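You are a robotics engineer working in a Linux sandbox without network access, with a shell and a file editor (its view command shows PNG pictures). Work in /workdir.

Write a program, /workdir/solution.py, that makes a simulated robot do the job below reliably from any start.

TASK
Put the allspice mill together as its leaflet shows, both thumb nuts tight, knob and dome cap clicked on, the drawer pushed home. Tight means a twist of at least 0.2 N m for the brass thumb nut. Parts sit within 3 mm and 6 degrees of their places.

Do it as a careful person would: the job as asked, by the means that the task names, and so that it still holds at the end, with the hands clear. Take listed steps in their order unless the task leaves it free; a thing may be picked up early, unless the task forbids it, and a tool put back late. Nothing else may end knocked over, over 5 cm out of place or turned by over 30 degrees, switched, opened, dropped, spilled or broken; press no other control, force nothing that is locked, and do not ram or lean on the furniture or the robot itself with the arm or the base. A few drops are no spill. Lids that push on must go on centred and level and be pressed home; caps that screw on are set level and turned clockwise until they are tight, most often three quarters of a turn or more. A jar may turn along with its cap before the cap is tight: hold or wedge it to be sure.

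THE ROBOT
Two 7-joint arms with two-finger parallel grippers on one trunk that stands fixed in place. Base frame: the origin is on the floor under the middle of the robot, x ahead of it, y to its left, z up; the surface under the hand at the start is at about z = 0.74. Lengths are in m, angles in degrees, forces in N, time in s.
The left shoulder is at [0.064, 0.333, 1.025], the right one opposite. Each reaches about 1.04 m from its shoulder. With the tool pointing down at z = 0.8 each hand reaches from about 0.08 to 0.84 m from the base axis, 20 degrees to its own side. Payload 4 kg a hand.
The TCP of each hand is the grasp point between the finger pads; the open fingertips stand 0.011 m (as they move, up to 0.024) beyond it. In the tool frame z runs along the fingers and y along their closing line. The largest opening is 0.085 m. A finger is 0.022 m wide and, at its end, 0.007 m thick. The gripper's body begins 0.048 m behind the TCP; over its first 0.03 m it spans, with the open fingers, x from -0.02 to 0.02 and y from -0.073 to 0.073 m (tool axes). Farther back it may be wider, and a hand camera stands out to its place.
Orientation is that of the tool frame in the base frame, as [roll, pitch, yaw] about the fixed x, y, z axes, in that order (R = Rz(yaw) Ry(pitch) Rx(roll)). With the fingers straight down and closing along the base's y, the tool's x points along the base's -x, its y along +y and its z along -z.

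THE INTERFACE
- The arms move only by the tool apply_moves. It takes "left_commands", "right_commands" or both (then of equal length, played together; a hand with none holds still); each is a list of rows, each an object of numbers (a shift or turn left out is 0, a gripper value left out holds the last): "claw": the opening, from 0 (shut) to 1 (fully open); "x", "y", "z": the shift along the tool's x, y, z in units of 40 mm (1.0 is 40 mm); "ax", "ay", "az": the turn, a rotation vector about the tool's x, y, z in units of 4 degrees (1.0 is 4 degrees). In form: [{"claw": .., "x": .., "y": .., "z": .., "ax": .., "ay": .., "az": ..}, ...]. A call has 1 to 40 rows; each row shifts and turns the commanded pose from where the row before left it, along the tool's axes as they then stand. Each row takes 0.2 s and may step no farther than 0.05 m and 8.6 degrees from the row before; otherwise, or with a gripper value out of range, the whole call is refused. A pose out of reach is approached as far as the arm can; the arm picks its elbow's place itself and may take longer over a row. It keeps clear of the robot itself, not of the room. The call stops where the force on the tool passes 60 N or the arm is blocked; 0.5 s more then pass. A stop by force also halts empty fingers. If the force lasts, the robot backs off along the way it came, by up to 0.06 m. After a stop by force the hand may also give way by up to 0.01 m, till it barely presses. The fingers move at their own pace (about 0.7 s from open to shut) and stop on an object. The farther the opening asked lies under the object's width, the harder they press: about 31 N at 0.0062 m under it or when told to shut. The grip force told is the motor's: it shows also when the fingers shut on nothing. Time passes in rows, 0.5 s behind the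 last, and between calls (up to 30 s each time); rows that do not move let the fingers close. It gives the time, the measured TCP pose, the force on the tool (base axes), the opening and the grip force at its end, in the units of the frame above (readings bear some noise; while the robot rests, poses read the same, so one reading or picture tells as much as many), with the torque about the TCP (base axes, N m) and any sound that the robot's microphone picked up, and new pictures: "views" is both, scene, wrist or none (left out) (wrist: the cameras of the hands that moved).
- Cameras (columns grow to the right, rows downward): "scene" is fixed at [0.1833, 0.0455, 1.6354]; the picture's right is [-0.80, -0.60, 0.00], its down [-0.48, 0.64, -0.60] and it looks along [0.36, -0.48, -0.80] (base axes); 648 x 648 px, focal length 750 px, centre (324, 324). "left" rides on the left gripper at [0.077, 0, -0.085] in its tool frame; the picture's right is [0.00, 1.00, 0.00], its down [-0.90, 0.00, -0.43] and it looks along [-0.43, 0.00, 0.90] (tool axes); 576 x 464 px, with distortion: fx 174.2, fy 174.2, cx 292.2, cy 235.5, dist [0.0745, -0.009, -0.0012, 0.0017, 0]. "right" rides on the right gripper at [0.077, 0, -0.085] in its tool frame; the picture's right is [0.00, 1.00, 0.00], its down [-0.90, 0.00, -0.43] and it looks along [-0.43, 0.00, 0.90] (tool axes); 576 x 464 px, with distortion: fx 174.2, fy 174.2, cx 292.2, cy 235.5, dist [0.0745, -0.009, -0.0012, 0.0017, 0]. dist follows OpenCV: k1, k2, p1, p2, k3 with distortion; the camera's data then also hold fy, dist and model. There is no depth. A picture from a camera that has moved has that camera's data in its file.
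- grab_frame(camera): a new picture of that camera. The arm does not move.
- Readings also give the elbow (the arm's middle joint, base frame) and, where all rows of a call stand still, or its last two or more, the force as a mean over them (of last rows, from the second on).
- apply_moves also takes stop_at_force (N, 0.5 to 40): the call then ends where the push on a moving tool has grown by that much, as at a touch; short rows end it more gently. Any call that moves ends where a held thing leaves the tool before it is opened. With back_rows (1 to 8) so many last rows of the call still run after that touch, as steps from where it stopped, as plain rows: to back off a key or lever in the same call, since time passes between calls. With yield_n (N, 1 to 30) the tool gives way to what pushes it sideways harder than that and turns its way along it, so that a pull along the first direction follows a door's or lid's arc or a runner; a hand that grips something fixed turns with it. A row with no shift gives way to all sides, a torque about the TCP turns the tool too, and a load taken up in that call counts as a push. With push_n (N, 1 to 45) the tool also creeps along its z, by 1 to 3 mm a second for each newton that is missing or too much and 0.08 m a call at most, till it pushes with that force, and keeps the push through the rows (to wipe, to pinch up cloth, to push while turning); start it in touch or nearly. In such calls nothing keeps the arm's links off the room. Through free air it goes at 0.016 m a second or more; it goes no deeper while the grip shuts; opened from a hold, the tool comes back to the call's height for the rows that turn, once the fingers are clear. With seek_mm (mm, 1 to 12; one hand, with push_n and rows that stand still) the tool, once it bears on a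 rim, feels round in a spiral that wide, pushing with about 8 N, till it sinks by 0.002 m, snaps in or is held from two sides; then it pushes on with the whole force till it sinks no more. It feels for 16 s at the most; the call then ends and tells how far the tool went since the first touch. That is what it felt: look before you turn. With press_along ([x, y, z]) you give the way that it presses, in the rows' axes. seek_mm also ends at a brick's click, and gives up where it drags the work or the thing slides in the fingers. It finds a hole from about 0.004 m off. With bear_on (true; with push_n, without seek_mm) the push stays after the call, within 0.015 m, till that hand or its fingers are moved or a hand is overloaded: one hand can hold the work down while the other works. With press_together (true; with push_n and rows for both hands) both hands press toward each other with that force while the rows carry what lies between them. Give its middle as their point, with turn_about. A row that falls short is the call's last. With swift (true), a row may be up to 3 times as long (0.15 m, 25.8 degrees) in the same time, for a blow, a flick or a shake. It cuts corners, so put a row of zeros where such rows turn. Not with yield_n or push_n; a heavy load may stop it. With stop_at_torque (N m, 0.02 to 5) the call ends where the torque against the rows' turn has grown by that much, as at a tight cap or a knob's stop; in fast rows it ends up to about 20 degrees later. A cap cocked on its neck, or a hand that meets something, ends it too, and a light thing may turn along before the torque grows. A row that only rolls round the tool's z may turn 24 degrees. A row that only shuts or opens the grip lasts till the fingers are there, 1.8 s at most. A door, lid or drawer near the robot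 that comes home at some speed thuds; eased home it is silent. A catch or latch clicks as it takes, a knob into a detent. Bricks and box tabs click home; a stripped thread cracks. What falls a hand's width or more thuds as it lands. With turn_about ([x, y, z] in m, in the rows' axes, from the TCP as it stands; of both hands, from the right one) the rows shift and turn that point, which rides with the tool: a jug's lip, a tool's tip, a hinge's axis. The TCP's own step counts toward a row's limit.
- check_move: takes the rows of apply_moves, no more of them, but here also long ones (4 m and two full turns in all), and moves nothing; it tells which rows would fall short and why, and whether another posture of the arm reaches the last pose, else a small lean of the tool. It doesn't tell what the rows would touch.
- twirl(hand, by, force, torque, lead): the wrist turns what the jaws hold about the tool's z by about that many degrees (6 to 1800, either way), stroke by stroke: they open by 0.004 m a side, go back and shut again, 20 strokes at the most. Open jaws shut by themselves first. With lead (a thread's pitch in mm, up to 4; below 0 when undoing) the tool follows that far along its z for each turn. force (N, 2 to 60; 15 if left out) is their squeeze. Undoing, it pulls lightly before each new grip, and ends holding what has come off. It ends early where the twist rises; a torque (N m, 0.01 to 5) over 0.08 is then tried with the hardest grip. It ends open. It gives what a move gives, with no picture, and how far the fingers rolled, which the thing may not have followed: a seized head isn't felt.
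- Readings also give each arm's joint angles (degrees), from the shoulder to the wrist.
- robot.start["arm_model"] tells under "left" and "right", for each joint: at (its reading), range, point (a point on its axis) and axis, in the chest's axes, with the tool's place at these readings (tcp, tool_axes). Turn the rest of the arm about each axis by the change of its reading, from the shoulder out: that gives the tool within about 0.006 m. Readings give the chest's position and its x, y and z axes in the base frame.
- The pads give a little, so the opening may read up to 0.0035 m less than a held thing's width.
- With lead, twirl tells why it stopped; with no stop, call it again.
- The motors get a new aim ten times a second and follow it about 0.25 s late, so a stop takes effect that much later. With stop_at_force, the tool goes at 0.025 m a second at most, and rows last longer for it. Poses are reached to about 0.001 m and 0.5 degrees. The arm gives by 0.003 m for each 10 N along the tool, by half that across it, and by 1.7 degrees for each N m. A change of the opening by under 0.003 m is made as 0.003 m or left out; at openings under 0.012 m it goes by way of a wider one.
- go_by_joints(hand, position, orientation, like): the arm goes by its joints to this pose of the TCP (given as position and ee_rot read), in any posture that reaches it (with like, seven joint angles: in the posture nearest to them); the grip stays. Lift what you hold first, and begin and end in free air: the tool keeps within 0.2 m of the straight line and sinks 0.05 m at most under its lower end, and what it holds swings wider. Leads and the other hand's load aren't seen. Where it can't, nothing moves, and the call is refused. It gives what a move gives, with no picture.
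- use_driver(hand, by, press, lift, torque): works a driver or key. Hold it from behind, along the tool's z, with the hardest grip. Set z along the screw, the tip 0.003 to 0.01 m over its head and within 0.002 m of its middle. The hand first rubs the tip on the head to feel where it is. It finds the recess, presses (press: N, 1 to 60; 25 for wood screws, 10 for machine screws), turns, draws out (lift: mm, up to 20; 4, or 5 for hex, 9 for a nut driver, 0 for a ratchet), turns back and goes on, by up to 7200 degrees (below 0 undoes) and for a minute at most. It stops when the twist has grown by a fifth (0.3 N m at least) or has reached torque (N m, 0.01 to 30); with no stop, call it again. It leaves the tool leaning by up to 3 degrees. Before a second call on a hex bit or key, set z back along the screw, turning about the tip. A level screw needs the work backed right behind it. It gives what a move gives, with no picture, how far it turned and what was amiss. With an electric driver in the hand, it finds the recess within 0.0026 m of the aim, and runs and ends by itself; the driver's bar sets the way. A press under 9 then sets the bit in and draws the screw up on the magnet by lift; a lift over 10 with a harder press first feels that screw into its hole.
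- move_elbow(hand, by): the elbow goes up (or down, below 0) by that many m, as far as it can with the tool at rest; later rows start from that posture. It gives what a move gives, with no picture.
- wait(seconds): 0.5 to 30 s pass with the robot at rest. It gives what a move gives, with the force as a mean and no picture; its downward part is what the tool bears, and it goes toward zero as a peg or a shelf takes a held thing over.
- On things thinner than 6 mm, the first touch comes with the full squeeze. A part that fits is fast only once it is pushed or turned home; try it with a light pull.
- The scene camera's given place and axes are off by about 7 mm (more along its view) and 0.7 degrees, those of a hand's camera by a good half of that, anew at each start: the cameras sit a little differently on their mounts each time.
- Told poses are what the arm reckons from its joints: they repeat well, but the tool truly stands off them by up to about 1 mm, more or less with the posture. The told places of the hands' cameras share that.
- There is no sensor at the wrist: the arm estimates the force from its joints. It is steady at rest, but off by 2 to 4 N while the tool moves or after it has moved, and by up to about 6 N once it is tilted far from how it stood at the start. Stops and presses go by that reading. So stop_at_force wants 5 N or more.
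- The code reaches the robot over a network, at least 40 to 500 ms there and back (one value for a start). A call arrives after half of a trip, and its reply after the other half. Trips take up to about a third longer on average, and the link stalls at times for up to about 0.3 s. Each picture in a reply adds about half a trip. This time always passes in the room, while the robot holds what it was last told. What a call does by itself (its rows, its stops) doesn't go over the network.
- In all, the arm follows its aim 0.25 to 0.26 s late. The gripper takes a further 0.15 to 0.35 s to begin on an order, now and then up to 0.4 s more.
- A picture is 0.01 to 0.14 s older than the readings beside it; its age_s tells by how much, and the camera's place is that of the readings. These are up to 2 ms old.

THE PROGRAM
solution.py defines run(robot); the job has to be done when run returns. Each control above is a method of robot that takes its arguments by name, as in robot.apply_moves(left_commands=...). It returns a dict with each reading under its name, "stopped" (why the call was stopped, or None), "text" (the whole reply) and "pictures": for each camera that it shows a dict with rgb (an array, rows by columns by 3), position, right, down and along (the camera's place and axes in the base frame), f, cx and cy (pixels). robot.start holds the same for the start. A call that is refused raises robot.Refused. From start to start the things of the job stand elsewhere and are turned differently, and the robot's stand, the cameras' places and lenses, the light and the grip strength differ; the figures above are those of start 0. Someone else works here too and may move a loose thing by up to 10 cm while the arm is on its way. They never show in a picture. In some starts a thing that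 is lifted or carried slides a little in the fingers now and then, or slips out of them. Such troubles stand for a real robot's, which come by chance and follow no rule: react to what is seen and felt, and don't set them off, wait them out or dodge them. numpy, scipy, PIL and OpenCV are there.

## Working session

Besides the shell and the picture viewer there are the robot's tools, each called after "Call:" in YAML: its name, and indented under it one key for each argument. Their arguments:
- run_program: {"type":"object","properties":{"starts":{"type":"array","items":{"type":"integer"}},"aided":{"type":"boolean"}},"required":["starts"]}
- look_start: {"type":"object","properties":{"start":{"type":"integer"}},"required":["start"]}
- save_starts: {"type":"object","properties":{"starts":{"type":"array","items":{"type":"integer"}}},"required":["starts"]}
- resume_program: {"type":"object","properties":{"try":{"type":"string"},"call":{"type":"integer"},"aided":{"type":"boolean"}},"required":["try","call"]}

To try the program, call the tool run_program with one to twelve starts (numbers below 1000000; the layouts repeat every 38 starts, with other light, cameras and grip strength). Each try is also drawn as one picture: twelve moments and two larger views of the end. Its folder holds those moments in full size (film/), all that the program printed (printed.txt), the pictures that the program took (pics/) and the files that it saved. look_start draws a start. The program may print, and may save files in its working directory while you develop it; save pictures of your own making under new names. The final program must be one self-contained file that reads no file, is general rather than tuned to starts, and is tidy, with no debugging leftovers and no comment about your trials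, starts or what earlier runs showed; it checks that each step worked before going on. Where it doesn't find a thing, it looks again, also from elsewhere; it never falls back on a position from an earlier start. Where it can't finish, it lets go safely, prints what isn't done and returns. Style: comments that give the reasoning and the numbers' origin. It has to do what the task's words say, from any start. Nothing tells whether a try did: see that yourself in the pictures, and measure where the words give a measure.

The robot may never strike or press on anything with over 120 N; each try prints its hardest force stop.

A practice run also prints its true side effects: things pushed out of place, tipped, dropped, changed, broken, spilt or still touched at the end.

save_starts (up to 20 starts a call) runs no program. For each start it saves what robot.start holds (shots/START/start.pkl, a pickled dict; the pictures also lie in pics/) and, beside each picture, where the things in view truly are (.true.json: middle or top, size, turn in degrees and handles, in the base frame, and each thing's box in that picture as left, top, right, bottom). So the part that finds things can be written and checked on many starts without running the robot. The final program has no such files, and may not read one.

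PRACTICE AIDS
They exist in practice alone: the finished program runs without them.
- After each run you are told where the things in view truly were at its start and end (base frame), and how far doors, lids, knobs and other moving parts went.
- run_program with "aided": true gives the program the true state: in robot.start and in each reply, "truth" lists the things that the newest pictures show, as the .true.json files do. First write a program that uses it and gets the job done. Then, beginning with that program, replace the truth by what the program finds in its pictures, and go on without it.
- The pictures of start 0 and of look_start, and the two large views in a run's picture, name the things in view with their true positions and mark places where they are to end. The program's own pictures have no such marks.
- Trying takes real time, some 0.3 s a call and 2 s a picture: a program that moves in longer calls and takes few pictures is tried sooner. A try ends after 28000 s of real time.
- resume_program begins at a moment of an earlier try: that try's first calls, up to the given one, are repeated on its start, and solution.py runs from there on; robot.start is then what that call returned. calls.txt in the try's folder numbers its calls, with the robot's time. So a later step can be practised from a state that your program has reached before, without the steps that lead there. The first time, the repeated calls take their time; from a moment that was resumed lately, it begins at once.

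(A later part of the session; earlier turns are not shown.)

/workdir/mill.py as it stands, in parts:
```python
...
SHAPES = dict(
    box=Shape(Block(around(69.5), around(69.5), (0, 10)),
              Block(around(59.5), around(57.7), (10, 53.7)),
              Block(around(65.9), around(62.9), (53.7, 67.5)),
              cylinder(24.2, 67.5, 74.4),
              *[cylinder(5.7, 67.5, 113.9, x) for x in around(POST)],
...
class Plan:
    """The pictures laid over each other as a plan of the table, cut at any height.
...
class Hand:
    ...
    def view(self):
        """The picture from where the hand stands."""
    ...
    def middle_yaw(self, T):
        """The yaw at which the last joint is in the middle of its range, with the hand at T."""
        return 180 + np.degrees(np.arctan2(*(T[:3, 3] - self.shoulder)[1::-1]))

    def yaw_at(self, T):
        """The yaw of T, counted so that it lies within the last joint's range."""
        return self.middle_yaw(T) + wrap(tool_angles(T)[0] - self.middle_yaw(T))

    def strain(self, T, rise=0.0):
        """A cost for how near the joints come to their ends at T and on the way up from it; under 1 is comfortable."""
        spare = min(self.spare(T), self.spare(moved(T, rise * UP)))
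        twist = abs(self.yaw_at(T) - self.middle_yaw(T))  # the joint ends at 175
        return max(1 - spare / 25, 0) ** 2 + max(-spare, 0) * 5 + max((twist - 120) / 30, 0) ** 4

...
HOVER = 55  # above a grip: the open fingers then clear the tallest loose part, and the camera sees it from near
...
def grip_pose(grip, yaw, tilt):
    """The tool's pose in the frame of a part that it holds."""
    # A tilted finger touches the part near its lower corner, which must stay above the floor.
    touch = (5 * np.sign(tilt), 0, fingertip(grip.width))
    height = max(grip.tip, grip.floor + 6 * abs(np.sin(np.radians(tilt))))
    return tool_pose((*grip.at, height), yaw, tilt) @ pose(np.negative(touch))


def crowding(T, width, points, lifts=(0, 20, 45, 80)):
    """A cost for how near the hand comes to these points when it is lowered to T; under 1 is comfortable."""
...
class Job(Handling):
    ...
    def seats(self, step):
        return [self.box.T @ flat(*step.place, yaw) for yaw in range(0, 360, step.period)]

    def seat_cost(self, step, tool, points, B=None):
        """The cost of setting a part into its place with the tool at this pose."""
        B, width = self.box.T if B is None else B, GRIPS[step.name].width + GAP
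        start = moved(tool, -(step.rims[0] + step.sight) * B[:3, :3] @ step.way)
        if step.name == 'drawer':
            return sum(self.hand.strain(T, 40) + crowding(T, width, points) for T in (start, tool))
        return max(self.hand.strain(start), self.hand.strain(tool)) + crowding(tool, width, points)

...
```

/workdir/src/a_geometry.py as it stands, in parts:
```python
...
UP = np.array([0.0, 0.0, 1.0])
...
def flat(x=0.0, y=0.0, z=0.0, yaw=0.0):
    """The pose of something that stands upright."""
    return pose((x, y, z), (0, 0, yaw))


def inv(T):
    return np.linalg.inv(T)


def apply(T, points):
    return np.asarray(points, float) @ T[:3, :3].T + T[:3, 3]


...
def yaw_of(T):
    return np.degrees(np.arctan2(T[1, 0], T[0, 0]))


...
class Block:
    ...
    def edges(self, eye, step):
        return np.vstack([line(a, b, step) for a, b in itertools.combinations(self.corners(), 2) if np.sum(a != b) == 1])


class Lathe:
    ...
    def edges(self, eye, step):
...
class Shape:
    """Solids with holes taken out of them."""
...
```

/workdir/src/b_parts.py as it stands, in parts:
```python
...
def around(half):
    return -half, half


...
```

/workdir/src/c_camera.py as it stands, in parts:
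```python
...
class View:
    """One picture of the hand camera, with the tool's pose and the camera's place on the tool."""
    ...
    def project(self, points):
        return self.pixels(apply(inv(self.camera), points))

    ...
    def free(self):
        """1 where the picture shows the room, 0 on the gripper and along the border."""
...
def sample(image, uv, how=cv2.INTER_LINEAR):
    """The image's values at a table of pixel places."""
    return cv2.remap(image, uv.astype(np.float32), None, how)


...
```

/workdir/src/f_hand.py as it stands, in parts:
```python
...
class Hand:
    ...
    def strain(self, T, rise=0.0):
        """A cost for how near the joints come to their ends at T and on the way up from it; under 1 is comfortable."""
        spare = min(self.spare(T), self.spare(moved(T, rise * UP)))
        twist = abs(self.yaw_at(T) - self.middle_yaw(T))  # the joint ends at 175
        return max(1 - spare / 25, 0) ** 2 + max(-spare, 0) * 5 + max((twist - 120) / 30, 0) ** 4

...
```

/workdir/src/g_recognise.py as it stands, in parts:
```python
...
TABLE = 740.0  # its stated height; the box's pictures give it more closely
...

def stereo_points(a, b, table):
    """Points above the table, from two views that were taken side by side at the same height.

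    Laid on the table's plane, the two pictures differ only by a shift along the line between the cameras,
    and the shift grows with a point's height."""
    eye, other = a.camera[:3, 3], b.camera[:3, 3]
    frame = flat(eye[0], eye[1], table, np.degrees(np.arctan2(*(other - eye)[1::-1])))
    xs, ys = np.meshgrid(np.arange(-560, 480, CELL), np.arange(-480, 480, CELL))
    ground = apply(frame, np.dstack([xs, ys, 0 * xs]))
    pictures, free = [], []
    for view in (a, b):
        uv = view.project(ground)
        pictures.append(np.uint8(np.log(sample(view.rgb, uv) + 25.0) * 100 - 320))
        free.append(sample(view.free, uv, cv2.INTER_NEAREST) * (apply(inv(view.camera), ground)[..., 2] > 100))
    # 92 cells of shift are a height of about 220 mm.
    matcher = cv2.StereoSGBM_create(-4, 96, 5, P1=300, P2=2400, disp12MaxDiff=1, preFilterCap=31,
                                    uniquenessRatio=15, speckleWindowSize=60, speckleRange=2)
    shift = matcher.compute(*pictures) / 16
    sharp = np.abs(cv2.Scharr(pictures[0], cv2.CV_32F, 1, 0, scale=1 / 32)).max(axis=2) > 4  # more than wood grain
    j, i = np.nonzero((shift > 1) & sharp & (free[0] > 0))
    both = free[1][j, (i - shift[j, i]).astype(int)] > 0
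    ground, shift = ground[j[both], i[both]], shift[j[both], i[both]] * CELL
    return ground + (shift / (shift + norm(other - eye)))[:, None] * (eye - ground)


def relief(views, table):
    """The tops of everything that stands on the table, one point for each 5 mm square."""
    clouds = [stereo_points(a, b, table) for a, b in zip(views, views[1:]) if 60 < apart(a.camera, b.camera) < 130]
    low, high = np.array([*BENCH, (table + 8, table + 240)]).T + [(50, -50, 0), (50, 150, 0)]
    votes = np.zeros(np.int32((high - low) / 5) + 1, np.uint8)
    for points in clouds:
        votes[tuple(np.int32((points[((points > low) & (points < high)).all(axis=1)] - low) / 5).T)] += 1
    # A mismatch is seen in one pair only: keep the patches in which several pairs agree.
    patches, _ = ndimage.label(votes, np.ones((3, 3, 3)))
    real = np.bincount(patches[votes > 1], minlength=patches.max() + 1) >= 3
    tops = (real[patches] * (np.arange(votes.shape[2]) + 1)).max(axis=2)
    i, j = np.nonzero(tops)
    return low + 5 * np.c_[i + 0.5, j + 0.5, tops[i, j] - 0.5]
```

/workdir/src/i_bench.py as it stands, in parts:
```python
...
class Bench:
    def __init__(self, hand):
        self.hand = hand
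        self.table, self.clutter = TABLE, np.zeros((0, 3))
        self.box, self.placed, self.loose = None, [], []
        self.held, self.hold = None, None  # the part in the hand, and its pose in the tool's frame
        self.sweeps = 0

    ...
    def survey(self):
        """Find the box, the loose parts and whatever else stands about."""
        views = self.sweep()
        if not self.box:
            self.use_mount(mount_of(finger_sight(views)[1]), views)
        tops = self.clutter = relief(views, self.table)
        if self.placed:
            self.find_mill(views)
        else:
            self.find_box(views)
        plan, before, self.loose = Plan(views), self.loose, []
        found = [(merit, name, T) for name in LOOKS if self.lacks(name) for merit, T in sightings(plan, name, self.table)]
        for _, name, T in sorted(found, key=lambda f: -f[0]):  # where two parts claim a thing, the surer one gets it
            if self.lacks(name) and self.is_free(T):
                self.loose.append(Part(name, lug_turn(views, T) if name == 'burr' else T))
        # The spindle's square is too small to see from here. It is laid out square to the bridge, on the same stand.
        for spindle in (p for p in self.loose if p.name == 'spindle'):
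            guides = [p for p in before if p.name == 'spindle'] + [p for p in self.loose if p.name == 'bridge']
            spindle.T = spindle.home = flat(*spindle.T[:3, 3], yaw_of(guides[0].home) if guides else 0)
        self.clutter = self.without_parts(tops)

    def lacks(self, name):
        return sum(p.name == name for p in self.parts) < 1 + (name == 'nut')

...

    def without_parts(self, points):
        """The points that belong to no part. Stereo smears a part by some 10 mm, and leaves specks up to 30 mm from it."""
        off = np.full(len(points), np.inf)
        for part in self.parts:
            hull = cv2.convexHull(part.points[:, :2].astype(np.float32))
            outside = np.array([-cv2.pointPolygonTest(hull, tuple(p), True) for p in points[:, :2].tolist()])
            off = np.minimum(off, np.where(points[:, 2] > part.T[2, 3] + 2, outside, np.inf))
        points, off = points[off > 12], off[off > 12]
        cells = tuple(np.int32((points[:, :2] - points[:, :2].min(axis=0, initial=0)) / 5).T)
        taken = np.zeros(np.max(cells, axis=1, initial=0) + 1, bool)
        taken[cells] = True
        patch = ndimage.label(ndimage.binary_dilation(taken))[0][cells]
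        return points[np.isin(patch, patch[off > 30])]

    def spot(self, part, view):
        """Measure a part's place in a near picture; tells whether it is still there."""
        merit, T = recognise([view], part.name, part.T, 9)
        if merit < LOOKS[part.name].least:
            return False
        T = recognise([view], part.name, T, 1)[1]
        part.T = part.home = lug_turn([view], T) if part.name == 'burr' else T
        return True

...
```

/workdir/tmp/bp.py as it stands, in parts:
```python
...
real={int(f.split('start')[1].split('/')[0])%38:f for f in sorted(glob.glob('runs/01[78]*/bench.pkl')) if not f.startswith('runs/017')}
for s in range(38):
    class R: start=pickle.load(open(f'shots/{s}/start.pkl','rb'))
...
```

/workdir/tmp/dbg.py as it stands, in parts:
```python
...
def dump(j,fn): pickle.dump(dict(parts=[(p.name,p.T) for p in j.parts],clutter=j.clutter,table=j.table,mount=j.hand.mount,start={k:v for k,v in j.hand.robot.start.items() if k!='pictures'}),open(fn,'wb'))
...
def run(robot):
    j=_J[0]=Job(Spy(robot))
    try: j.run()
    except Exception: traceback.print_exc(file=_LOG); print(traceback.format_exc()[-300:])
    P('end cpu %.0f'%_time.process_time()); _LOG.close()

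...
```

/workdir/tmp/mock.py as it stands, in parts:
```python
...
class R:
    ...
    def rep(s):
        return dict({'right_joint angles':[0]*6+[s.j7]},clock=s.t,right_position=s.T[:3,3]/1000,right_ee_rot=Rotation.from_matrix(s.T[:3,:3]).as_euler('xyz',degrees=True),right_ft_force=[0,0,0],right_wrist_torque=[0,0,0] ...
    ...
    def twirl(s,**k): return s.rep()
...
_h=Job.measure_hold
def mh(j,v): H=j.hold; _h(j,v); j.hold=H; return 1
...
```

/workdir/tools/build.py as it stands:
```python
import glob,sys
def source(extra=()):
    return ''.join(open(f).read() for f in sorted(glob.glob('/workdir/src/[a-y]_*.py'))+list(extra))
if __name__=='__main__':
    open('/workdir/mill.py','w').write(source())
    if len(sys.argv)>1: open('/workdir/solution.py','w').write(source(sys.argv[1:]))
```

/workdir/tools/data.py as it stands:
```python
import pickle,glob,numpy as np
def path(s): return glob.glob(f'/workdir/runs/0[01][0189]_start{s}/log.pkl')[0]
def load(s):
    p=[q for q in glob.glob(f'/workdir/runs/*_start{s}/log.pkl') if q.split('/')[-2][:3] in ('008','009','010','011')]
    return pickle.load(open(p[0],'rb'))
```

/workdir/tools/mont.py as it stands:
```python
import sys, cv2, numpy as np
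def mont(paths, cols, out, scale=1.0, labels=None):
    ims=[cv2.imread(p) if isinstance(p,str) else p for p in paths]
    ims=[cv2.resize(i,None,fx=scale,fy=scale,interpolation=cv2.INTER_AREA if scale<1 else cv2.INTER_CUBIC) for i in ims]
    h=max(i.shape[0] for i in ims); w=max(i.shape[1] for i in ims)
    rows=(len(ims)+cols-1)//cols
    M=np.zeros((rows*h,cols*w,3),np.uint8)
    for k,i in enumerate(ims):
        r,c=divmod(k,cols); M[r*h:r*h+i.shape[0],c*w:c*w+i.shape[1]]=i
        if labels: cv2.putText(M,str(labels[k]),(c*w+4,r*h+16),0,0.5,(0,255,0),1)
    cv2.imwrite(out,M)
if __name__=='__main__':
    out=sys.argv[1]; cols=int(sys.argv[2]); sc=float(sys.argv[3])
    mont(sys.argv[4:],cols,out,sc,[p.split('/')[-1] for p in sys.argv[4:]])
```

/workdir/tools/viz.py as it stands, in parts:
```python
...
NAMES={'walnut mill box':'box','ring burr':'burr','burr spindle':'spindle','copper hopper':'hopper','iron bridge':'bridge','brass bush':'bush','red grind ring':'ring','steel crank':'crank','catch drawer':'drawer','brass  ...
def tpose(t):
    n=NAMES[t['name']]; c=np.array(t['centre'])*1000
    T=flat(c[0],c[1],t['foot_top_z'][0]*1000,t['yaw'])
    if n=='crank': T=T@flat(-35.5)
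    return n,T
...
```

```bash
cd /workdir && export OMP_NUM_THREADS=1 OPENBLAS_NUM_THREADS=1 && cat runs/018_start42/pics/002_right.json | head -c 900; df -h /workdir | tail -1
python3 - <<'E'
import re
p='src/g_recognise.py'; s=open(p).read()
s=s.replace('''def stereo_points(a, b, table):
    """Points above the table, from two views that were taken side by side at the same height.
''','''def stereo_points(a, b, table, known):
    """Points above the table, from two views that were taken side by side at the same height.
''')
s=s.replace('''        free.append(sample(view.free, uv, cv2.INTER_NEAREST) * (apply(inv(view.camera), ground)[..., 2] > 100))
''','''        mask = view.free.copy()
        for points in known:  # with 4 pixels around them
            hull = cv2.convexHull(view.project(points).astype(np.int32))
            cv2.polylines(cv2.fillConvexPoly(mask, hull, 0), [hull], True, 0, 9)
        free.append(sample(mask, uv, cv2.INTER_NEAREST) * (apply(inv(view.camera), ground)[..., 2] > 100))
''')
s=s.replace('''def relief(views, table):
    """The tops of everything that stands on the table, one point for each 5 mm square."""
    clouds = [stereo_points(a, b, table) for''','''def relief(views, table, known=()):
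    """The tops of all that stands on the table, one point for each 5 mm square; `known` are things to leave out."""
    clouds = [stereo_points(a, b, table, known) for''')
open(p,'w').write(s)
E
python3 tools/build.py tmp/dbg.py
cat > tmp/cl2.py <<'E'
import sys; sys.path.insert(0,'/workdir/tools')
from viz import *
import glob,json,time
for n in map(int,sys.argv[1:]):
    f=sorted(glob.glob(f'runs/*_start{n}/bench.pkl'))[-1]; b=pickle.load(open(f,'rb')); d=f[:-9]
    vs=[]
    for g in sorted(glob.glob(d+'pics/*_right.json'))[1:17]:
        p=json.load(open(g)); p['rgb']=cv2.imread(g[:-4]+'png')[...,::-1].copy(); vs.append(View(p,85,b['mount']))
    t=time.time(); b['clutter']=relief(vs,b['table'],[apply(T,SHAPES[k].points) for k,T in b['parts']]); print(n,len(vs),time.time()-t,len(b['clutter']))
    pickle.dump(b,open(f,'wb'))
E
python3 tmp/cl2.py 42 44 47 48 49 51 39 41 43 45 50 52 && python3 tmp/cl.py 42 44 47 48 49 51 39 41 43 45 50 52
```

```text
{"position": [0.4201, -0.1676, 1.0729], "right": [-1.0, 0.0003, 0.0042], "down": [0.0021, 0.9014, 0.4329], "along": [-0.0036, 0.4329, -0.9014], "f": 174.2, "cx": 292.2, "cy": 235.5, "fy": 174.2, "dist": [0.0745, -0.009, -0.0012, 0.0017, 0], "model": "radial", "age_s": 0.055}/dev/vda        252G  3.3G   78G   4% /
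42 16 1.9850237369537354 2367
44 16 1.8297994136810303 2293
47 16 1.815718650817871 1929
48 16 1.7505507469177246 2445
49 16 1.8820741176605225 2382
51 16 1.78470778465271 2783
39 16 1.6922993659973145 1952
41 16 1.719268798828125 2352
43 16 1.7139861583709717 2192
45 16 1.5610277652740479 2912
50 16 1.6861672401428223 2568
52 16 1.7212631702423096 2529
```

View /workdir/tmp/a.png

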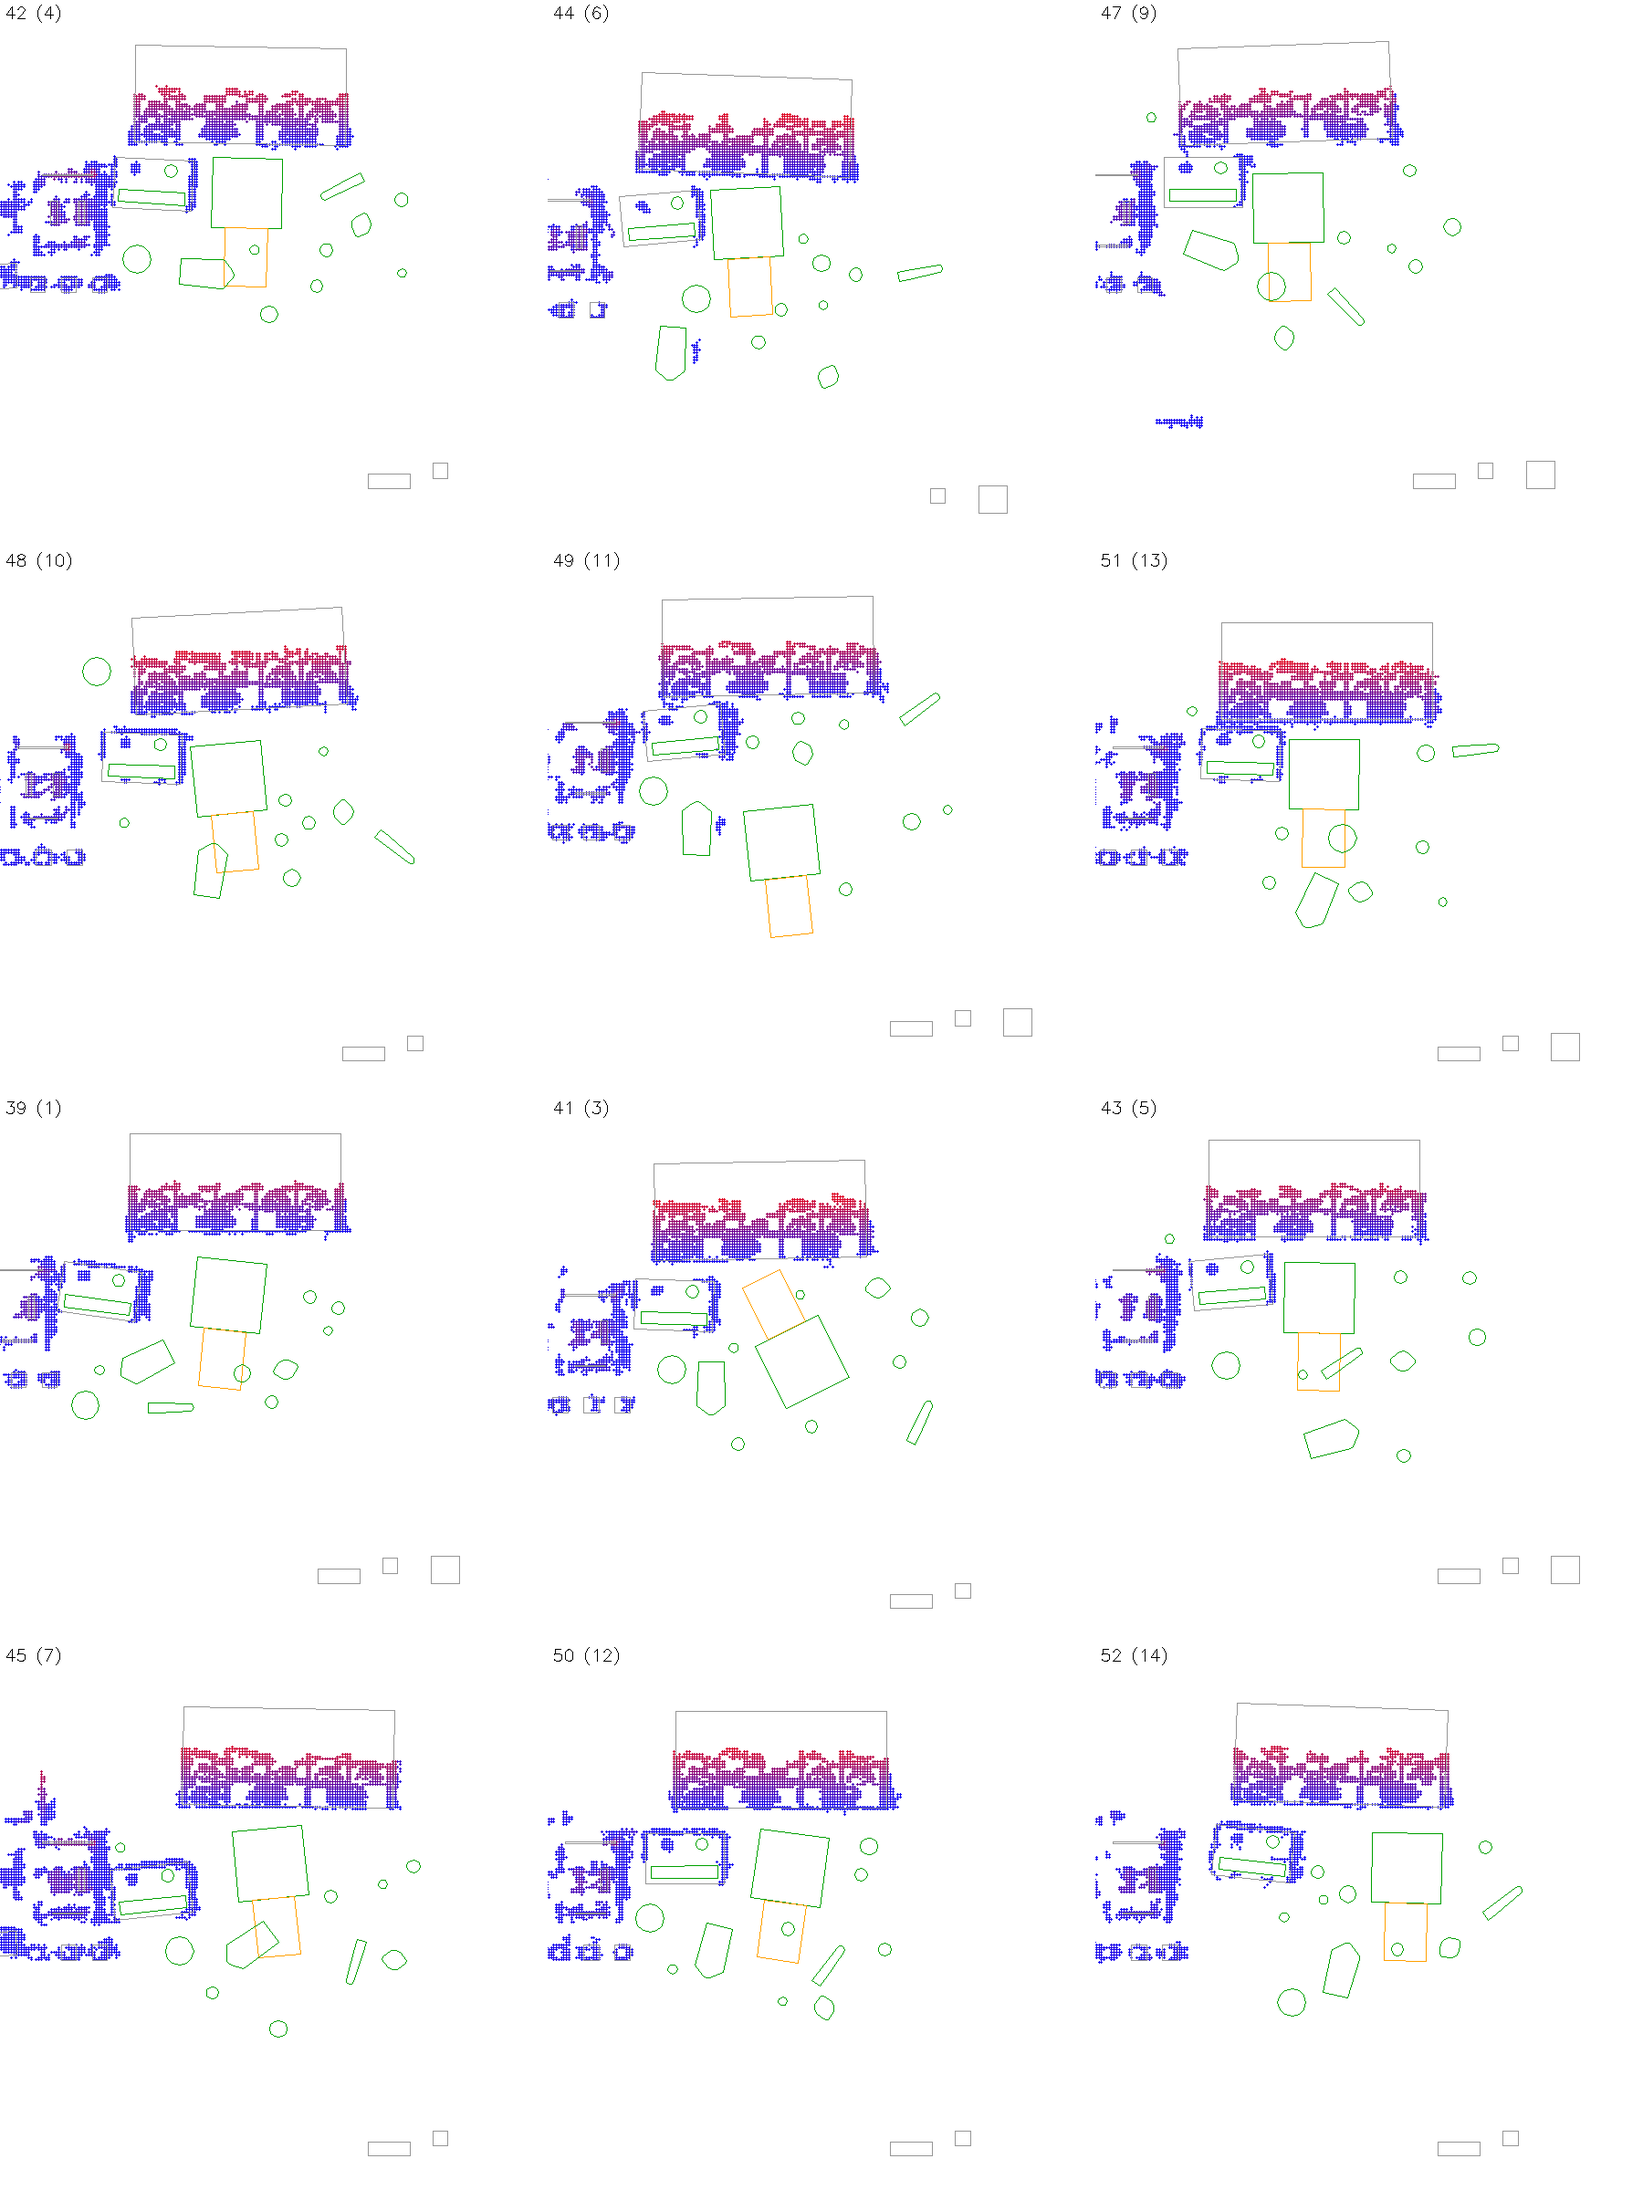

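```bash
cd /workdir && export OMP_NUM_THREADS=1 OPENBLAS_NUM_THREADS=1 && cat > tmp/q.py <<'E'
import sys; sys.path.insert(0,'/workdir/tools')
from viz import *
lay=pickle.load(open('tmp/layouts.pkl','rb'))
for s in (0,3,8,18,31):
    d={t['name']:t for t in lay[s]}
    print([ (k,np.array(t['size'])*1000) for k,t in d.items() if k not in NAMES] if s==0 else '')
    st=[t for k,t in d.items() if 'stand' in k][0]; B=tpose(d['iron bridge'])[1]
    print(s,apply(inv(B),np.array(st['centre'])*1000),apply(inv(B),tpose(d['burr spindle'])[1][:3,3]),st['yaw'],d['iron bridge']['yaw'],st['size'],st['foot_top_z'])
E
python3 tmp/q.py
```

```text
[('cork stopper', array([30., 30., 25.])), ('square column', array([30., 30., 80.])), ('lemongrass stalk', array([12., 12., 84.])), ('red grinder crank', array([84., 28., 48.])), ('top rail', array([216.,  48.,  12.])), ('price sign', array([60.,  3., 36.])), ('header sign', array([100.,   3., 170.])), ('spindle stand', array([156., 100.,  23.])), ('rack upright', array([12., 46., 71.])), ('mill leaflet', array([420., 193., 265.]))]
0 [ -0.06  27.02 -12.  ] [ 34.93  54.81 -18.  ] -88.0 -88.0 [0.156, 0.1, 0.023] [0.74, 0.763]

3 [ -0.94  26.98 -12.  ] [ 34.09  55.22 -18.  ] -92.0 -92.0 [0.156, 0.1, 0.023] [0.74, 0.763]

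8 [  0.  27. -12.] [ 35.  55. -18.] -90.0 -90.0 [0.156, 0.1, 0.023] [0.74, 0.763]

18 [  0.  27. -12.] [ 35.  55. -18.] -90.0 -90.0 [0.156, 0.1, 0.023] [0.74, 0.763]

31 [  0.11  27.07 -12.  ] [ 35.28  54.59 -18.  ] -94.0 -94.0 [0.156, 0.1, 0.023] [0.74, 0.763]
```

```bash
cd /workdir && export OMP_NUM_THREADS=1 OPENBLAS_NUM_THREADS=1 && python3 - <<'E'
p='src/g_recognise.py'; s=open(p).read()
s=s.replace('''    # A mismatch is seen in one pair only: keep the patches in which several pairs agree.
    patches, _ = ndimage.label(votes, np.ones((3, 3, 3)))
    real = np.bincount(patches[votes > 1], minlength=patches.max() + 1) >= 3
''','''    # A mismatch is a small patch, or is seen in one pair only: keep the larger ones in which several pairs agree.
    patches, count = ndimage.label(votes, np.ones((3, 3, 3)))
    size, agreed = (np.bincount(patches[votes > n], minlength=count + 1) for n in (0, 1))
    real = (size >= 40) & (agreed >= 3)
''')
open(p,'w').write(s)
p='src/b_parts.py'; s=open(p).read()
s+='''# The stand, in the frame of the bridge as it is laid out on it. The spindle stands in it on the bridge's +y side.
STAND = Shape(Block(around(78), (-23, 77), (-23, 0)))
'''
open(p,'w').write(s)
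p='src/i_bench.py'; s=open(p).read()
s=s.replace('''        self.table, self.clutter = TABLE, np.zeros((0, 3))
''','''        self.table, self.stand, self.clutter = TABLE, None, np.zeros((0, 3))
''')
s=s.replace("tops = self.clutter = relief(views, self.table)","self.clutter = relief(views, self.table)")
s=s.replace("plan, before, self.loose = Plan(views), self.loose, []","plan, self.loose = Plan(views), []")
a=s.index("        # The spindle's square is too small"); b=s.index("    def lacks(self")
s=s[:a]+'''        self.clutter = relief(views, self.table, [p.points for p in self.parts])
        self.find_stand()

    def find_stand(self):
        """Stereo misses the stand's long sides, so the two parts on it have to tell where it is."""
        bridge, spindle = (next((p for p in self.loose if p.name == name), None) for name in ('bridge', 'spindle'))
        if self.stand is None and bridge and spindle:
            self.stand = max(bridge.T, bridge.T @ flat(yaw=180), key=lambda T: (inv(T) @ spindle.T)[1, 3])
        if self.stand is not None:
            self.clutter = np.vstack([self.clutter, apply(self.stand, STAND.edges(1e4 * UP, 5)[:, :3])])
            if spindle:  # its square is too small to be seen from afar, but is laid out square to the stand
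                spindle.T = spindle.home = flat(*spindle.T[:3, 3], yaw_of(self.stand))

'''+s[b:]
a=s.index("    def without_parts"); b=s.index("    def spot(self")
s=s[:a]+s[b:]
open(p,'w').write(s)
E
python3 tools/build.py tmp/dbg.py
sed -i 's/^    pickle.dump(b,open(f,.wb.))/    d=dict(b["parts"]); S=max(d["bridge"],d["bridge"]@flat(yaw=180),key=lambda T:(inv(T)@d["spindle"])[1,3]); b["clutter"]=np.vstack([b["clutter"],apply(S,STAND.edges(1e4*UP,5)[:,:3])]); pickle.dump(b,open(f,"wb"))/' tmp/cl2.py
python3 tmp/cl2.py 42 44 47 48 49 51 39 41 43 45 50 52 >/dev/null && python3 tmp/cl.py 44 47 49 && python3 tmp/bp.py
```

```text
0 655,-371,-92 drawer grip [-90. -20.] pick 0.0 place 0.1 twist 2 
1 701,-356,-96 drawer grip [-90. -20.] pick 0.0 place 0.1 twist -5 
2 652,-369,-82 drawer grip [-90. -20.] pick 0.0 place 0.1 twist 13 
3 567,-407,116 drawer grip [90.  0.] pick 5.3 place 0.3 twist 29 
4 714,-393,-91 drawer grip [-90. -20.] pick 0.0 place 0.1 twist 5 
5 696,-347,-91 drawer grip [-90. -20.] pick 0.0 place 0.1 twist 0 
6 656,-297,-87 drawer grip [-90. -20.] pick 0.2 place 0.1 twist -1 
7 660,-439,-85 drawer grip [-90. -20.] pick 0.0 place 0.1 twist 17 
8 566,-424,82 drawer grip [90.  0.] pick 0.0 place 0.4 twist 2 MOVE 0 (array([-90.,  20.]), 0) ['nut'] 1.3s
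9 685,-285,-89 drawer grip [-90. -20.] pick 0.3 place 0.1 twist -4 
10 639,-355,-84 drawer grip [-90. -20.] pick 8.0 place 0.1 twist 9 
11 572,-397,-84 drawer grip [-90. -20.] pick 4.6 place 1.0 twist 15 MOVE 0 (array([ 60., -30.]), 0) [] 3.3s
12 651,-384,-98 drawer grip [-90. -20.] pick 0.0 place 0.1 twist -4 
13 648,-356,-90 drawer grip [-90.   0.] pick 0.0 place 22.6 twist 2 
14 651,-520,-91 drawer grip [90.  0.] pick 0.0 place 6.5 twist -161 
15 659,-362,-88 drawer grip [-90. -20.] pick 0.0 place 0.1 twist 5 
16 623,-363,-84 drawer grip [-90. -20.] pick 0.0 place 0.1 twist 10 
17 475,-560,-72 drawer grip [-90. -20.] pick 0.0 place 0.1 twist 55 
18 584,-444,122 drawer grip [90.  0.] pick 0.0 place 0.3 twist 38 MOVE 0 (array([-40., -30.]), 0) [] 0.1s
19 633,-307,-166 drawer grip [90.  0.] pick 0.0 place 0.3 twist 93 
20 625,-391,-84 drawer grip [-90. -20.] pick 0.0 place 0.1 twist 14 
21 501,-355,-9 drawer grip [90.  0.] pick 0.0 place 0.3 twist -85 
22 609,-286,93 drawer grip [90.  0.] pick 4.0 place 1.0 twist -2 MOVE 0 (array([-100.,   30.]), 0) ['drawer'] 4.1s
23 643,-360,-95 drawer grip [-90. -20.] pick 0.9 place 0.1 twist -3 
24 436,-238,38 drawer grip [90.  0.] pick 0.0 place 0.3 twist -56 
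25 651,-384,-3 drawer grip [90. 10.] pick 21.4 place 0.3 twist -80 MOVE 0 (array([-60.,  70.]), 0) ['drawer'] 1.6s
26 647,-385,-87 drawer grip [-90. -20.] pick 0.2 place 0.1 twist 9 
27 700,-409,-100 drawer grip [-90. -20.] pick 0.0 place 0.1 twist -4 
28 657,-347,-98 drawer grip [-90. -20.] pick 0.0 place 0.1 twist -8 
29 682,-431,-104 drawer grip [-90. -20.] pick 0.0 place 0.1 twist -6 
30 603,-453,159 drawer grip [-90. -20.] pick 0.0 place 0.1 twist -107 MOVE 0 (array([-20., -30.]), 0) [] 0.1s
31 532,-696,1 drawer grip [90.  0.] pick 14.5 place 0.7 twist -45 MOVE -52 (array([-217.,   -6.]), -18) [] 2.7s
32 713,-359,-87 drawer grip [-90. -20.] pick 0.2 place 0.1 twist 6 MOVE 0 (array([-40.,   0.]), 0) [] 0.1s
33 446,-431,105 drawer grip [90.  0.] pick 0.0 place 0.3 twist 24 
34 652,-360,-90 drawer grip [-90. -20.] pick 0.0 place 0.1 twist 3 
35 602,-319,-95 drawer grip [-90. -20.] pick 6.7 place 0.3 twist -8 
36 661,-460,-89 drawer grip [-90. -20.] pick 0.0 place 0.1 twist 15 
37 705,-336,-95 drawer grip [-90. -20.] pick 4.9 place 0.1 twist -6 
```

View /workdir/tmp/a.png

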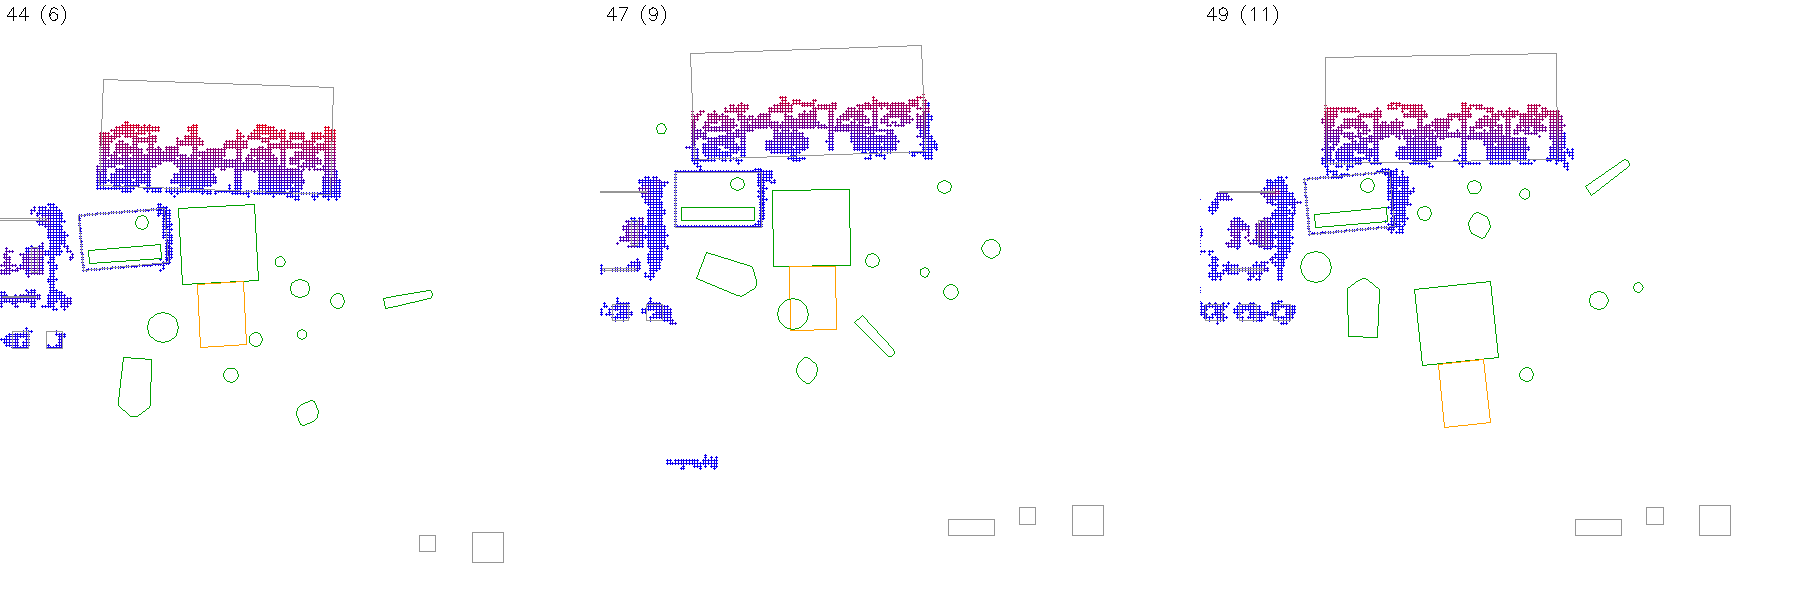

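```bash
cd /workdir && export OMP_NUM_THREADS=1 OPENBLAS_NUM_THREADS=1 && sed -e 's/for s in range(38):/for s in map(int,sys.argv[1:]):/' tmp/bp.py > tmp/bp2.py && cat >> tmp/bp2.py <<'E'
    print('   drawer at',d.T[:2,3],round(yaw_of(d.T)))
    for yaw in (90,270):
        o=[]
        for tilt in (30,20,10,0,-10,-20,-30,-40):
            G=grip_pose(d.grip,yaw,tilt); A=d.T@G; T=j.seats(st)[0]@G
            o.append(f'{tilt}: {j.hand.strain(A,HOVER):.0f}+{crowding(A,74,pts):.0f}|{j.seat_cost(st,T,pts):.0f}')
        print('   ',yaw,'twist %.0f %.0f'%(j.hand.yaw_at(A)-j.hand.middle_yaw(A),j.hand.yaw_at(T)-j.hand.middle_yaw(T)),'  '.join(o))
E
python3 tmp/bp2.py 3 10 11 13 14 22 25 31 35 37
```

```text
3 567,-407,116 drawer grip [90.  0.] pick 5.3 place 0.3 twist 29 
   drawer at [ 515. -225.] -90
    90 twist 166 30 30: 5+0|456  20: 5+0|148  10: 5+0|0  0: 5+0|0  -10: 5+0|2  -20: 5+0|57  -30: 5+0|101  -40: 5+0|167
    270 twist -15 -151 30: 0+0|136  20: 0+0|82  10: 0+0|48  0: 0+0|25  -10: 0+0|15  -20: 0+0|145  -30: 0+0|432  -40: 154+0|882
10 639,-355,-84 drawer grip [-90. -20.] pick 8.0 place 0.1 twist 9 
   drawer at [ 457. -319.] 82
    90 twist -10 -171 30: 0+30|16  20: 0+4|15  10: 0+0|16  0: 0+0|16  -10: 0+0|17  -20: 0+0|72  -30: 1+0|117  -40: 221+0|183
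    270 twist 171 10 30: 9+0|134  20: 8+0|79  10: 8+0|45  0: 8+0|23  -10: 8+0|13  -20: 8+0|0  -30: 8+0|1  -40: 8+37|226
11 572,-397,-84 drawer grip [-90. -20.] pick 4.6 place 1.0 twist 15 MOVE 0 (array([ 60., -30.]), 0) [] 3.4s
   drawer at [ 540. -197.] 89
    90 twist -16 -165 30: 0+0|253  20: 0+0|9  10: 0+0|9  0: 0+0|9  -10: 0+0|10  -20: 0+0|66  -30: 0+0|110  -40: 0+0|176
    270 twist 164 16 30: 5+0|134  20: 5+0|79  10: 5+0|45  0: 5+0|23  -10: 5+0|13  -20: 5+0|1  -30: 5+0|244  -40: 74+0|612
13 648,-356,-90 drawer grip [-90.   0.] pick 0.0 place 22.6 twist 2 
   drawer at [ 393. -340.] -114
    90 twist 155 -178 30: 496+0|28  20: 277+0|27  10: 29+0|27  0: 2+0|27  -10: 2+0|29  -20: 2+0|84  -30: 2+0|128  -40: 2+0|195
    270 twist -26 2 30: 0+0|134  20: 0+0|79  10: 0+0|45  0: 0+0|23  -10: 27+0|13  -20: 275+0|0  -30: 494+0|1  -40: 641+0|233
14 651,-520,-91 drawer grip [90.  0.] pick 0.0 place 6.5 twist -161 
   drawer at [ 449. -391.] 76
    90 twist -6 -161 30: 0+0|6  20: 0+0|6  10: 0+0|7  0: 0+0|6  -10: 0+0|8  -20: 0+0|63  -30: 16+0|108  -40: 258+0|275
    270 twist 175 19 30: 27+0|134  20: 11+0|79  10: 11+0|45  0: 11+0|23  -10: 11+0|13  -20: 11+0|0  -30: 11+0|0  -40: 11+0|0
22 609,-286,93 drawer grip [90.  0.] pick 4.0 place 1.0 twist -2 MOVE 0 (array([-100.,   30.]), 0) ['drawer'] 4.1s
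   drawer at [ 520. -298.] -69
    90 twist -163 -2 30: 4+0|1217  20: 4+0|684  10: 4+0|242  0: 4+0|1  -10: 4+0|2  -20: 4+0|57  -30: 4+45|101  -40: 4+87|167
    270 twist 18 178 30: 0+73|162  20: 0+42|108  10: 0+19|73  0: 0+5|52  -10: 0+0|283  -20: 0+0|712  -30: 0+0|1246  -40: 140+0|1747
25 651,-384,-3 drawer grip [90. 10.] pick 21.4 place 0.3 twist -80 MOVE 0 (array([-60.,  70.]), 0) ['drawer'] 1.5s
   drawer at [ 570. -374.] -171
    90 twist 101 -81 30: 0+30|0  20: 0+23|0  10: 0+21|0  0: 0+29|0  -10: 0+45|2  -20: 0+70|57  -30: 0+61|101  -40: 0+65|167
    270 twist -81 101 30: 0+72|134  20: 0+64|79  10: 0+36|45  0: 0+33|23  -10: 0+24|13  -20: 0+29|0  -30: 0+30|0  -40: 0+21|0
31 532,-696,1 drawer grip [90.  0.] pick 14.5 place 0.7 twist -45 MOVE -52 (array([-217.,   -6.]), -18) [] 2.5s
   drawer at [ 646. -401.] -95
    90 twist -179 -46 30: 14+0|878  20: 14+0|461  10: 14+0|154  0: 14+0|1  -10: 14+0|2  -20: 14+0|57  -30: 30+0|101  -40: 262+0|167
    270 twist 1 135 30: 15+0|134  20: 0+0|79  10: 0+0|45  0: 0+0|23  -10: 0+0|166  -20: 0+0|461  -30: 0+0|878  -40: 0+0|1278
35 602,-319,-95 drawer grip [-90. -20.] pick 6.7 place 0.3 twist -8 
   drawer at [ 426. -167.] 102
    90 twist -12 172 30: 0+0|227  20: 0+0|17  10: 0+0|18  0: 0+0|18  -10: 0+0|19  -20: 0+0|74  -30: 1+0|119  -40: 205+0|185
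    270 twist 168 -8 30: 7+0|134  20: 7+0|79  10: 7+0|45  0: 7+0|23  -10: 7+0|13  -20: 7+0|0  -30: 7+0|210  -40: 7+0|566
37 705,-336,-95 drawer grip [-90. -20.] pick 4.9 place 0.1 twist -6 
   drawer at [ 422. -206.] 93
    90 twist -16 174 30: 0+0|21  20: 0+0|21  10: 0+0|21  0: 0+0|21  -10: 0+0|23  -20: 0+0|78  -30: 28+0|142  -40: 246+0|440
    270 twist 165 -6 30: 33+0|154  20: 5+0|79  10: 5+0|45  0: 5+0|23  -10: 5+0|13  -20: 5+0|0  -30: 5+0|0  -40: 5+0|0
```

```bash
cd /workdir && cat tmp/mock.py; cat tools/build.py; grep -n "heard" runs/017_start18/log.txt | head -5 | cut -c1-600; cat runs/017_start18/printed.txt | head -40 | cut -c1-400
```

```text
import sys,os,pickle; sys.path.insert(0,'/workdir'); os.makedirs('/tmp/mock',exist_ok=True); os.chdir('/tmp/mock')
import solution as S, numpy as np
from solution import *
L=pickle.load(open('/workdir/runs/013_start8/log.pkl','rb'))
class R:
    class Refused(Exception): pass
    def __init__(s):
        s.start=pickle.load(open('/workdir/shots/8/start.pkl','rb')); s.T=read_pose(s.start,'right'); s.w=85; s.t=0; s.j7=-150
    def rep(s):
        return dict({'right_joint angles':[0]*6+[s.j7]},clock=s.t,right_position=s.T[:3,3]/1000,right_ee_rot=Rotation.from_matrix(s.T[:3,:3]).as_euler('xyz',degrees=True),right_ft_force=[0,0,0],right_wrist_torque=[0,0,0],right_width=s.w/1000,stopped=None,text='snap twist')
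    def apply_moves(s,right_commands=(),**k):
        assert len(right_commands)<=40
        for r in right_commands:
            sh=np.array([r[a] for a in 'xyz'])*40; tu=np.array([r['a'+a] for a in 'xyz'])*4
            assert norm(sh)<=50 and (norm(tu)<=8.6 or norm(tu[:2])+norm(sh)<1e-6 and norm(tu)<=24),(sh,tu)
            s.T=s.T@pose(sh,tu); s.t+=.2; s.j7-=tu[2]
            if 'claw' in r: w=r['claw']*85; s.w=w+8 if w<s.w-12 and w<60 else w
        s.t+=.8
        return s.rep()
    def twirl(s,**k): return s.rep()
n=[0]
def view(h):
    i=n[0]; n[0]+=1
    r=L[[0,1,2,3,4,5,6,7,9,10,11,12,13,14,15,16,17,18,19][i]][1] if i<19 else min(L,key=lambda l:apart(read_pose(l[1],'right'),h.T))[1]
    v=View(r['pictures']['right'],85,h.mount); h.biases.append(np.zeros(3))
    if i>=19: v.tool=h.T
    return v
Hand.view=view
Bench.spot=lambda *a:True
Bench.check_hold=lambda *a:None
_h=Job.measure_hold
def mh(j,v): H=j.hold; _h(j,v); j.hold=H; return 1
Job.measure_hold=mh
_b=Job.measure_box
def mb(j,v): B=j.box.T; _b(j,v); j.shift_mill(B); return 1
Job.measure_box=mb
S.run(R())
import resource; print('maxrss MB',resource.getrusage(resource.RUSAGE_SELF).ru_maxrss/1024)
import glob,sys
def source(extra=()):
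    return ''.join(open(f).read() for f in sorted(glob.glob('/workdir/src/[a-y]_*.py'))+list(extra))
if __name__=='__main__':
    open('/workdir/mill.py','w').write(source())
    if len(sys.argv)>1: open('/workdir/solution.py','w').write(source(sys.argv[1:]))
214:    #150 780.4 apply_moves n=8  {'stop_at_force': 15} -> [ 628.2 -427.2  932.8] [-179.4, -0.4, -87.6] F [-2.2, 0.5, 19.4] T [-0.05, 0.22, 0.13] w 0.0179 40.0 J [  0  41  18  68 -12  72 -69] heard: snap
231:    #161 805.1 apply_moves n=8  {'stop_at_force': 15} -> [ 566.  -467.7  918.2] [-179.8, 0.2, -132.9] F [1.3, 0.2, 7.7] T [-0.2, -0.23, -0.01] w 0.0246 34.5 J [   2   37   30   82  -20   66 -102] heard: pop
232:    #162 807.6 apply_moves n=8  {'stop_at_force': 22} -> [ 567.2 -469.6  913.3] [-179.4, 0.2, -132.9] F [-1.7, 0.0, 16.8] T [-0.48, -0.29, -0.04] w 0.0246 34.6 J [   2   37   30   83  -20   64 -102] heard: snap
```

```bash
cd /workdir && export OMP_NUM_THREADS=1 OPENBLAS_NUM_THREADS=1 && sed -i 's|max((twist - 120) / 30, 0) \*\* 4|max((twist - 120) / 38, 0) ** 4|' src/f_hand.py && python3 - <<'E'
p='tmp/mock.py'; s=open(p).read()
s=s.replace("text='snap twist')","text='heard: snap')")
s=s.replace("def twirl(s,**k): return s.rep()","def twirl(s,**k): return {**s.rep(),'stopped':'the twist rose'}")
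s=s.replace("def mh(j,v): H=j.hold; _h(j,v); j.hold=H; return 1","def mh(j,v): H=j.hold; _h(j,v); j.hold=H")
s=s.replace("if 'claw' in r: w=r['claw']*85; s.w=w+8 if w<s.w-12 and w<60 else w","if 'claw' in r: w=r['claw']*85; s.w=(w+8 if w else 7) if w<s.w-12 and w<60 and len(right_commands)==1 else w")
s=s.replace("S.run(R())","S.fit_upright0=S.fit_upright\nS.fit_upright=lambda o,T,r,t=0:(T,1) if r==25 else S.fit_upright0(o,T,r,t)\nS.run(R())")
open(p,'w').write(s)
E
python3 tools/build.py tmp/dbg.py && time python3 tmp/mock.py; grep -v '^    #' /tmp/mock/log.txt | cut -c1-170 | tail -40
```

```text
^^^^^^^^^^^^
  File "/workdir/solution.py", line 1617, in _
    return o(j,*a)
  File "/workdir/solution.py", line 1528, in attempt
    return action(*arguments)
  File "/workdir/solution.py", line 1517, in push_home
    raise Trouble("the drawer isn't home")
solution.Trouble: the drawer isn't home

maxrss MB 210.98046875
558.9999999999955 ['heard: snap']
561.1999999999957 ['heard: snap']
563.399999999996 ['heard: snap']
566.1999999999964 ['heard: snap']
568.3999999999967 ['heard: snap']
570.599999999997 ['heard: snap']
572.7999999999972 ['heard: snap']
574.9999999999975 ['heard: snap']
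577.1999999999978 ['heard: snap']
579.399999999998 ['heard: snap']
581.5999999999983 ['heard: snap']
582 mount [ 1.03 -1.78 -5.51 -0.15  0.18 -0.61] table 739.5 bias [0. 0. 0.] cpu 32
582 13 box 241,21,145; burr 241,21,145; spindle 241,21,-35; hopper 241,21,70; bridge 241,21,145; nut 199,51,145; nut 284,-9,145; bush 241,21,70; ring 241,21,85; crank 241
585.399999999999 ['heard: snap']
588.5999999999995 ['heard: snap']
592.0 ['heard: snap']
593.0 ['heard: snap']
594.2 ['heard: snap']
594 TROUBLE the drawer isn't home
Traceback (most recent call last):
  File "/workdir/solution.py", line 1649, in run
    try: j.run()
         ~~~~~^^
  File "/workdir/solution.py", line 1538, in run
    self.work()
    ~~~~~~~~~^^
  File "/workdir/solution.py", line 1545, in work
    self.attempt(self.push_home)
    ~~~~~~~~~~~~^^^^^^^^^^^^^^^^
  File "/workdir/solution.py", line 1591, in <lambda>
    orig=getattr(cls,name); setattr(cls,name,lambda s,*a,**k:f(orig,s,*a,**k))
                                                             ~^^^^^^^^^^^^^^^
  File "/workdir/solution.py", line 1617, in _
    return o(j,*a)
  File "/workdir/solution.py", line 1528, in attempt
    return action(*arguments)
  File "/workdir/solution.py", line 1517, in push_home
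    raise Trouble("the drawer isn't home")
solution.Trouble: the drawer isn't home
594 end cpu 33
real	0m32.630s
user	0m32.440s
sys	0m0.164s
```

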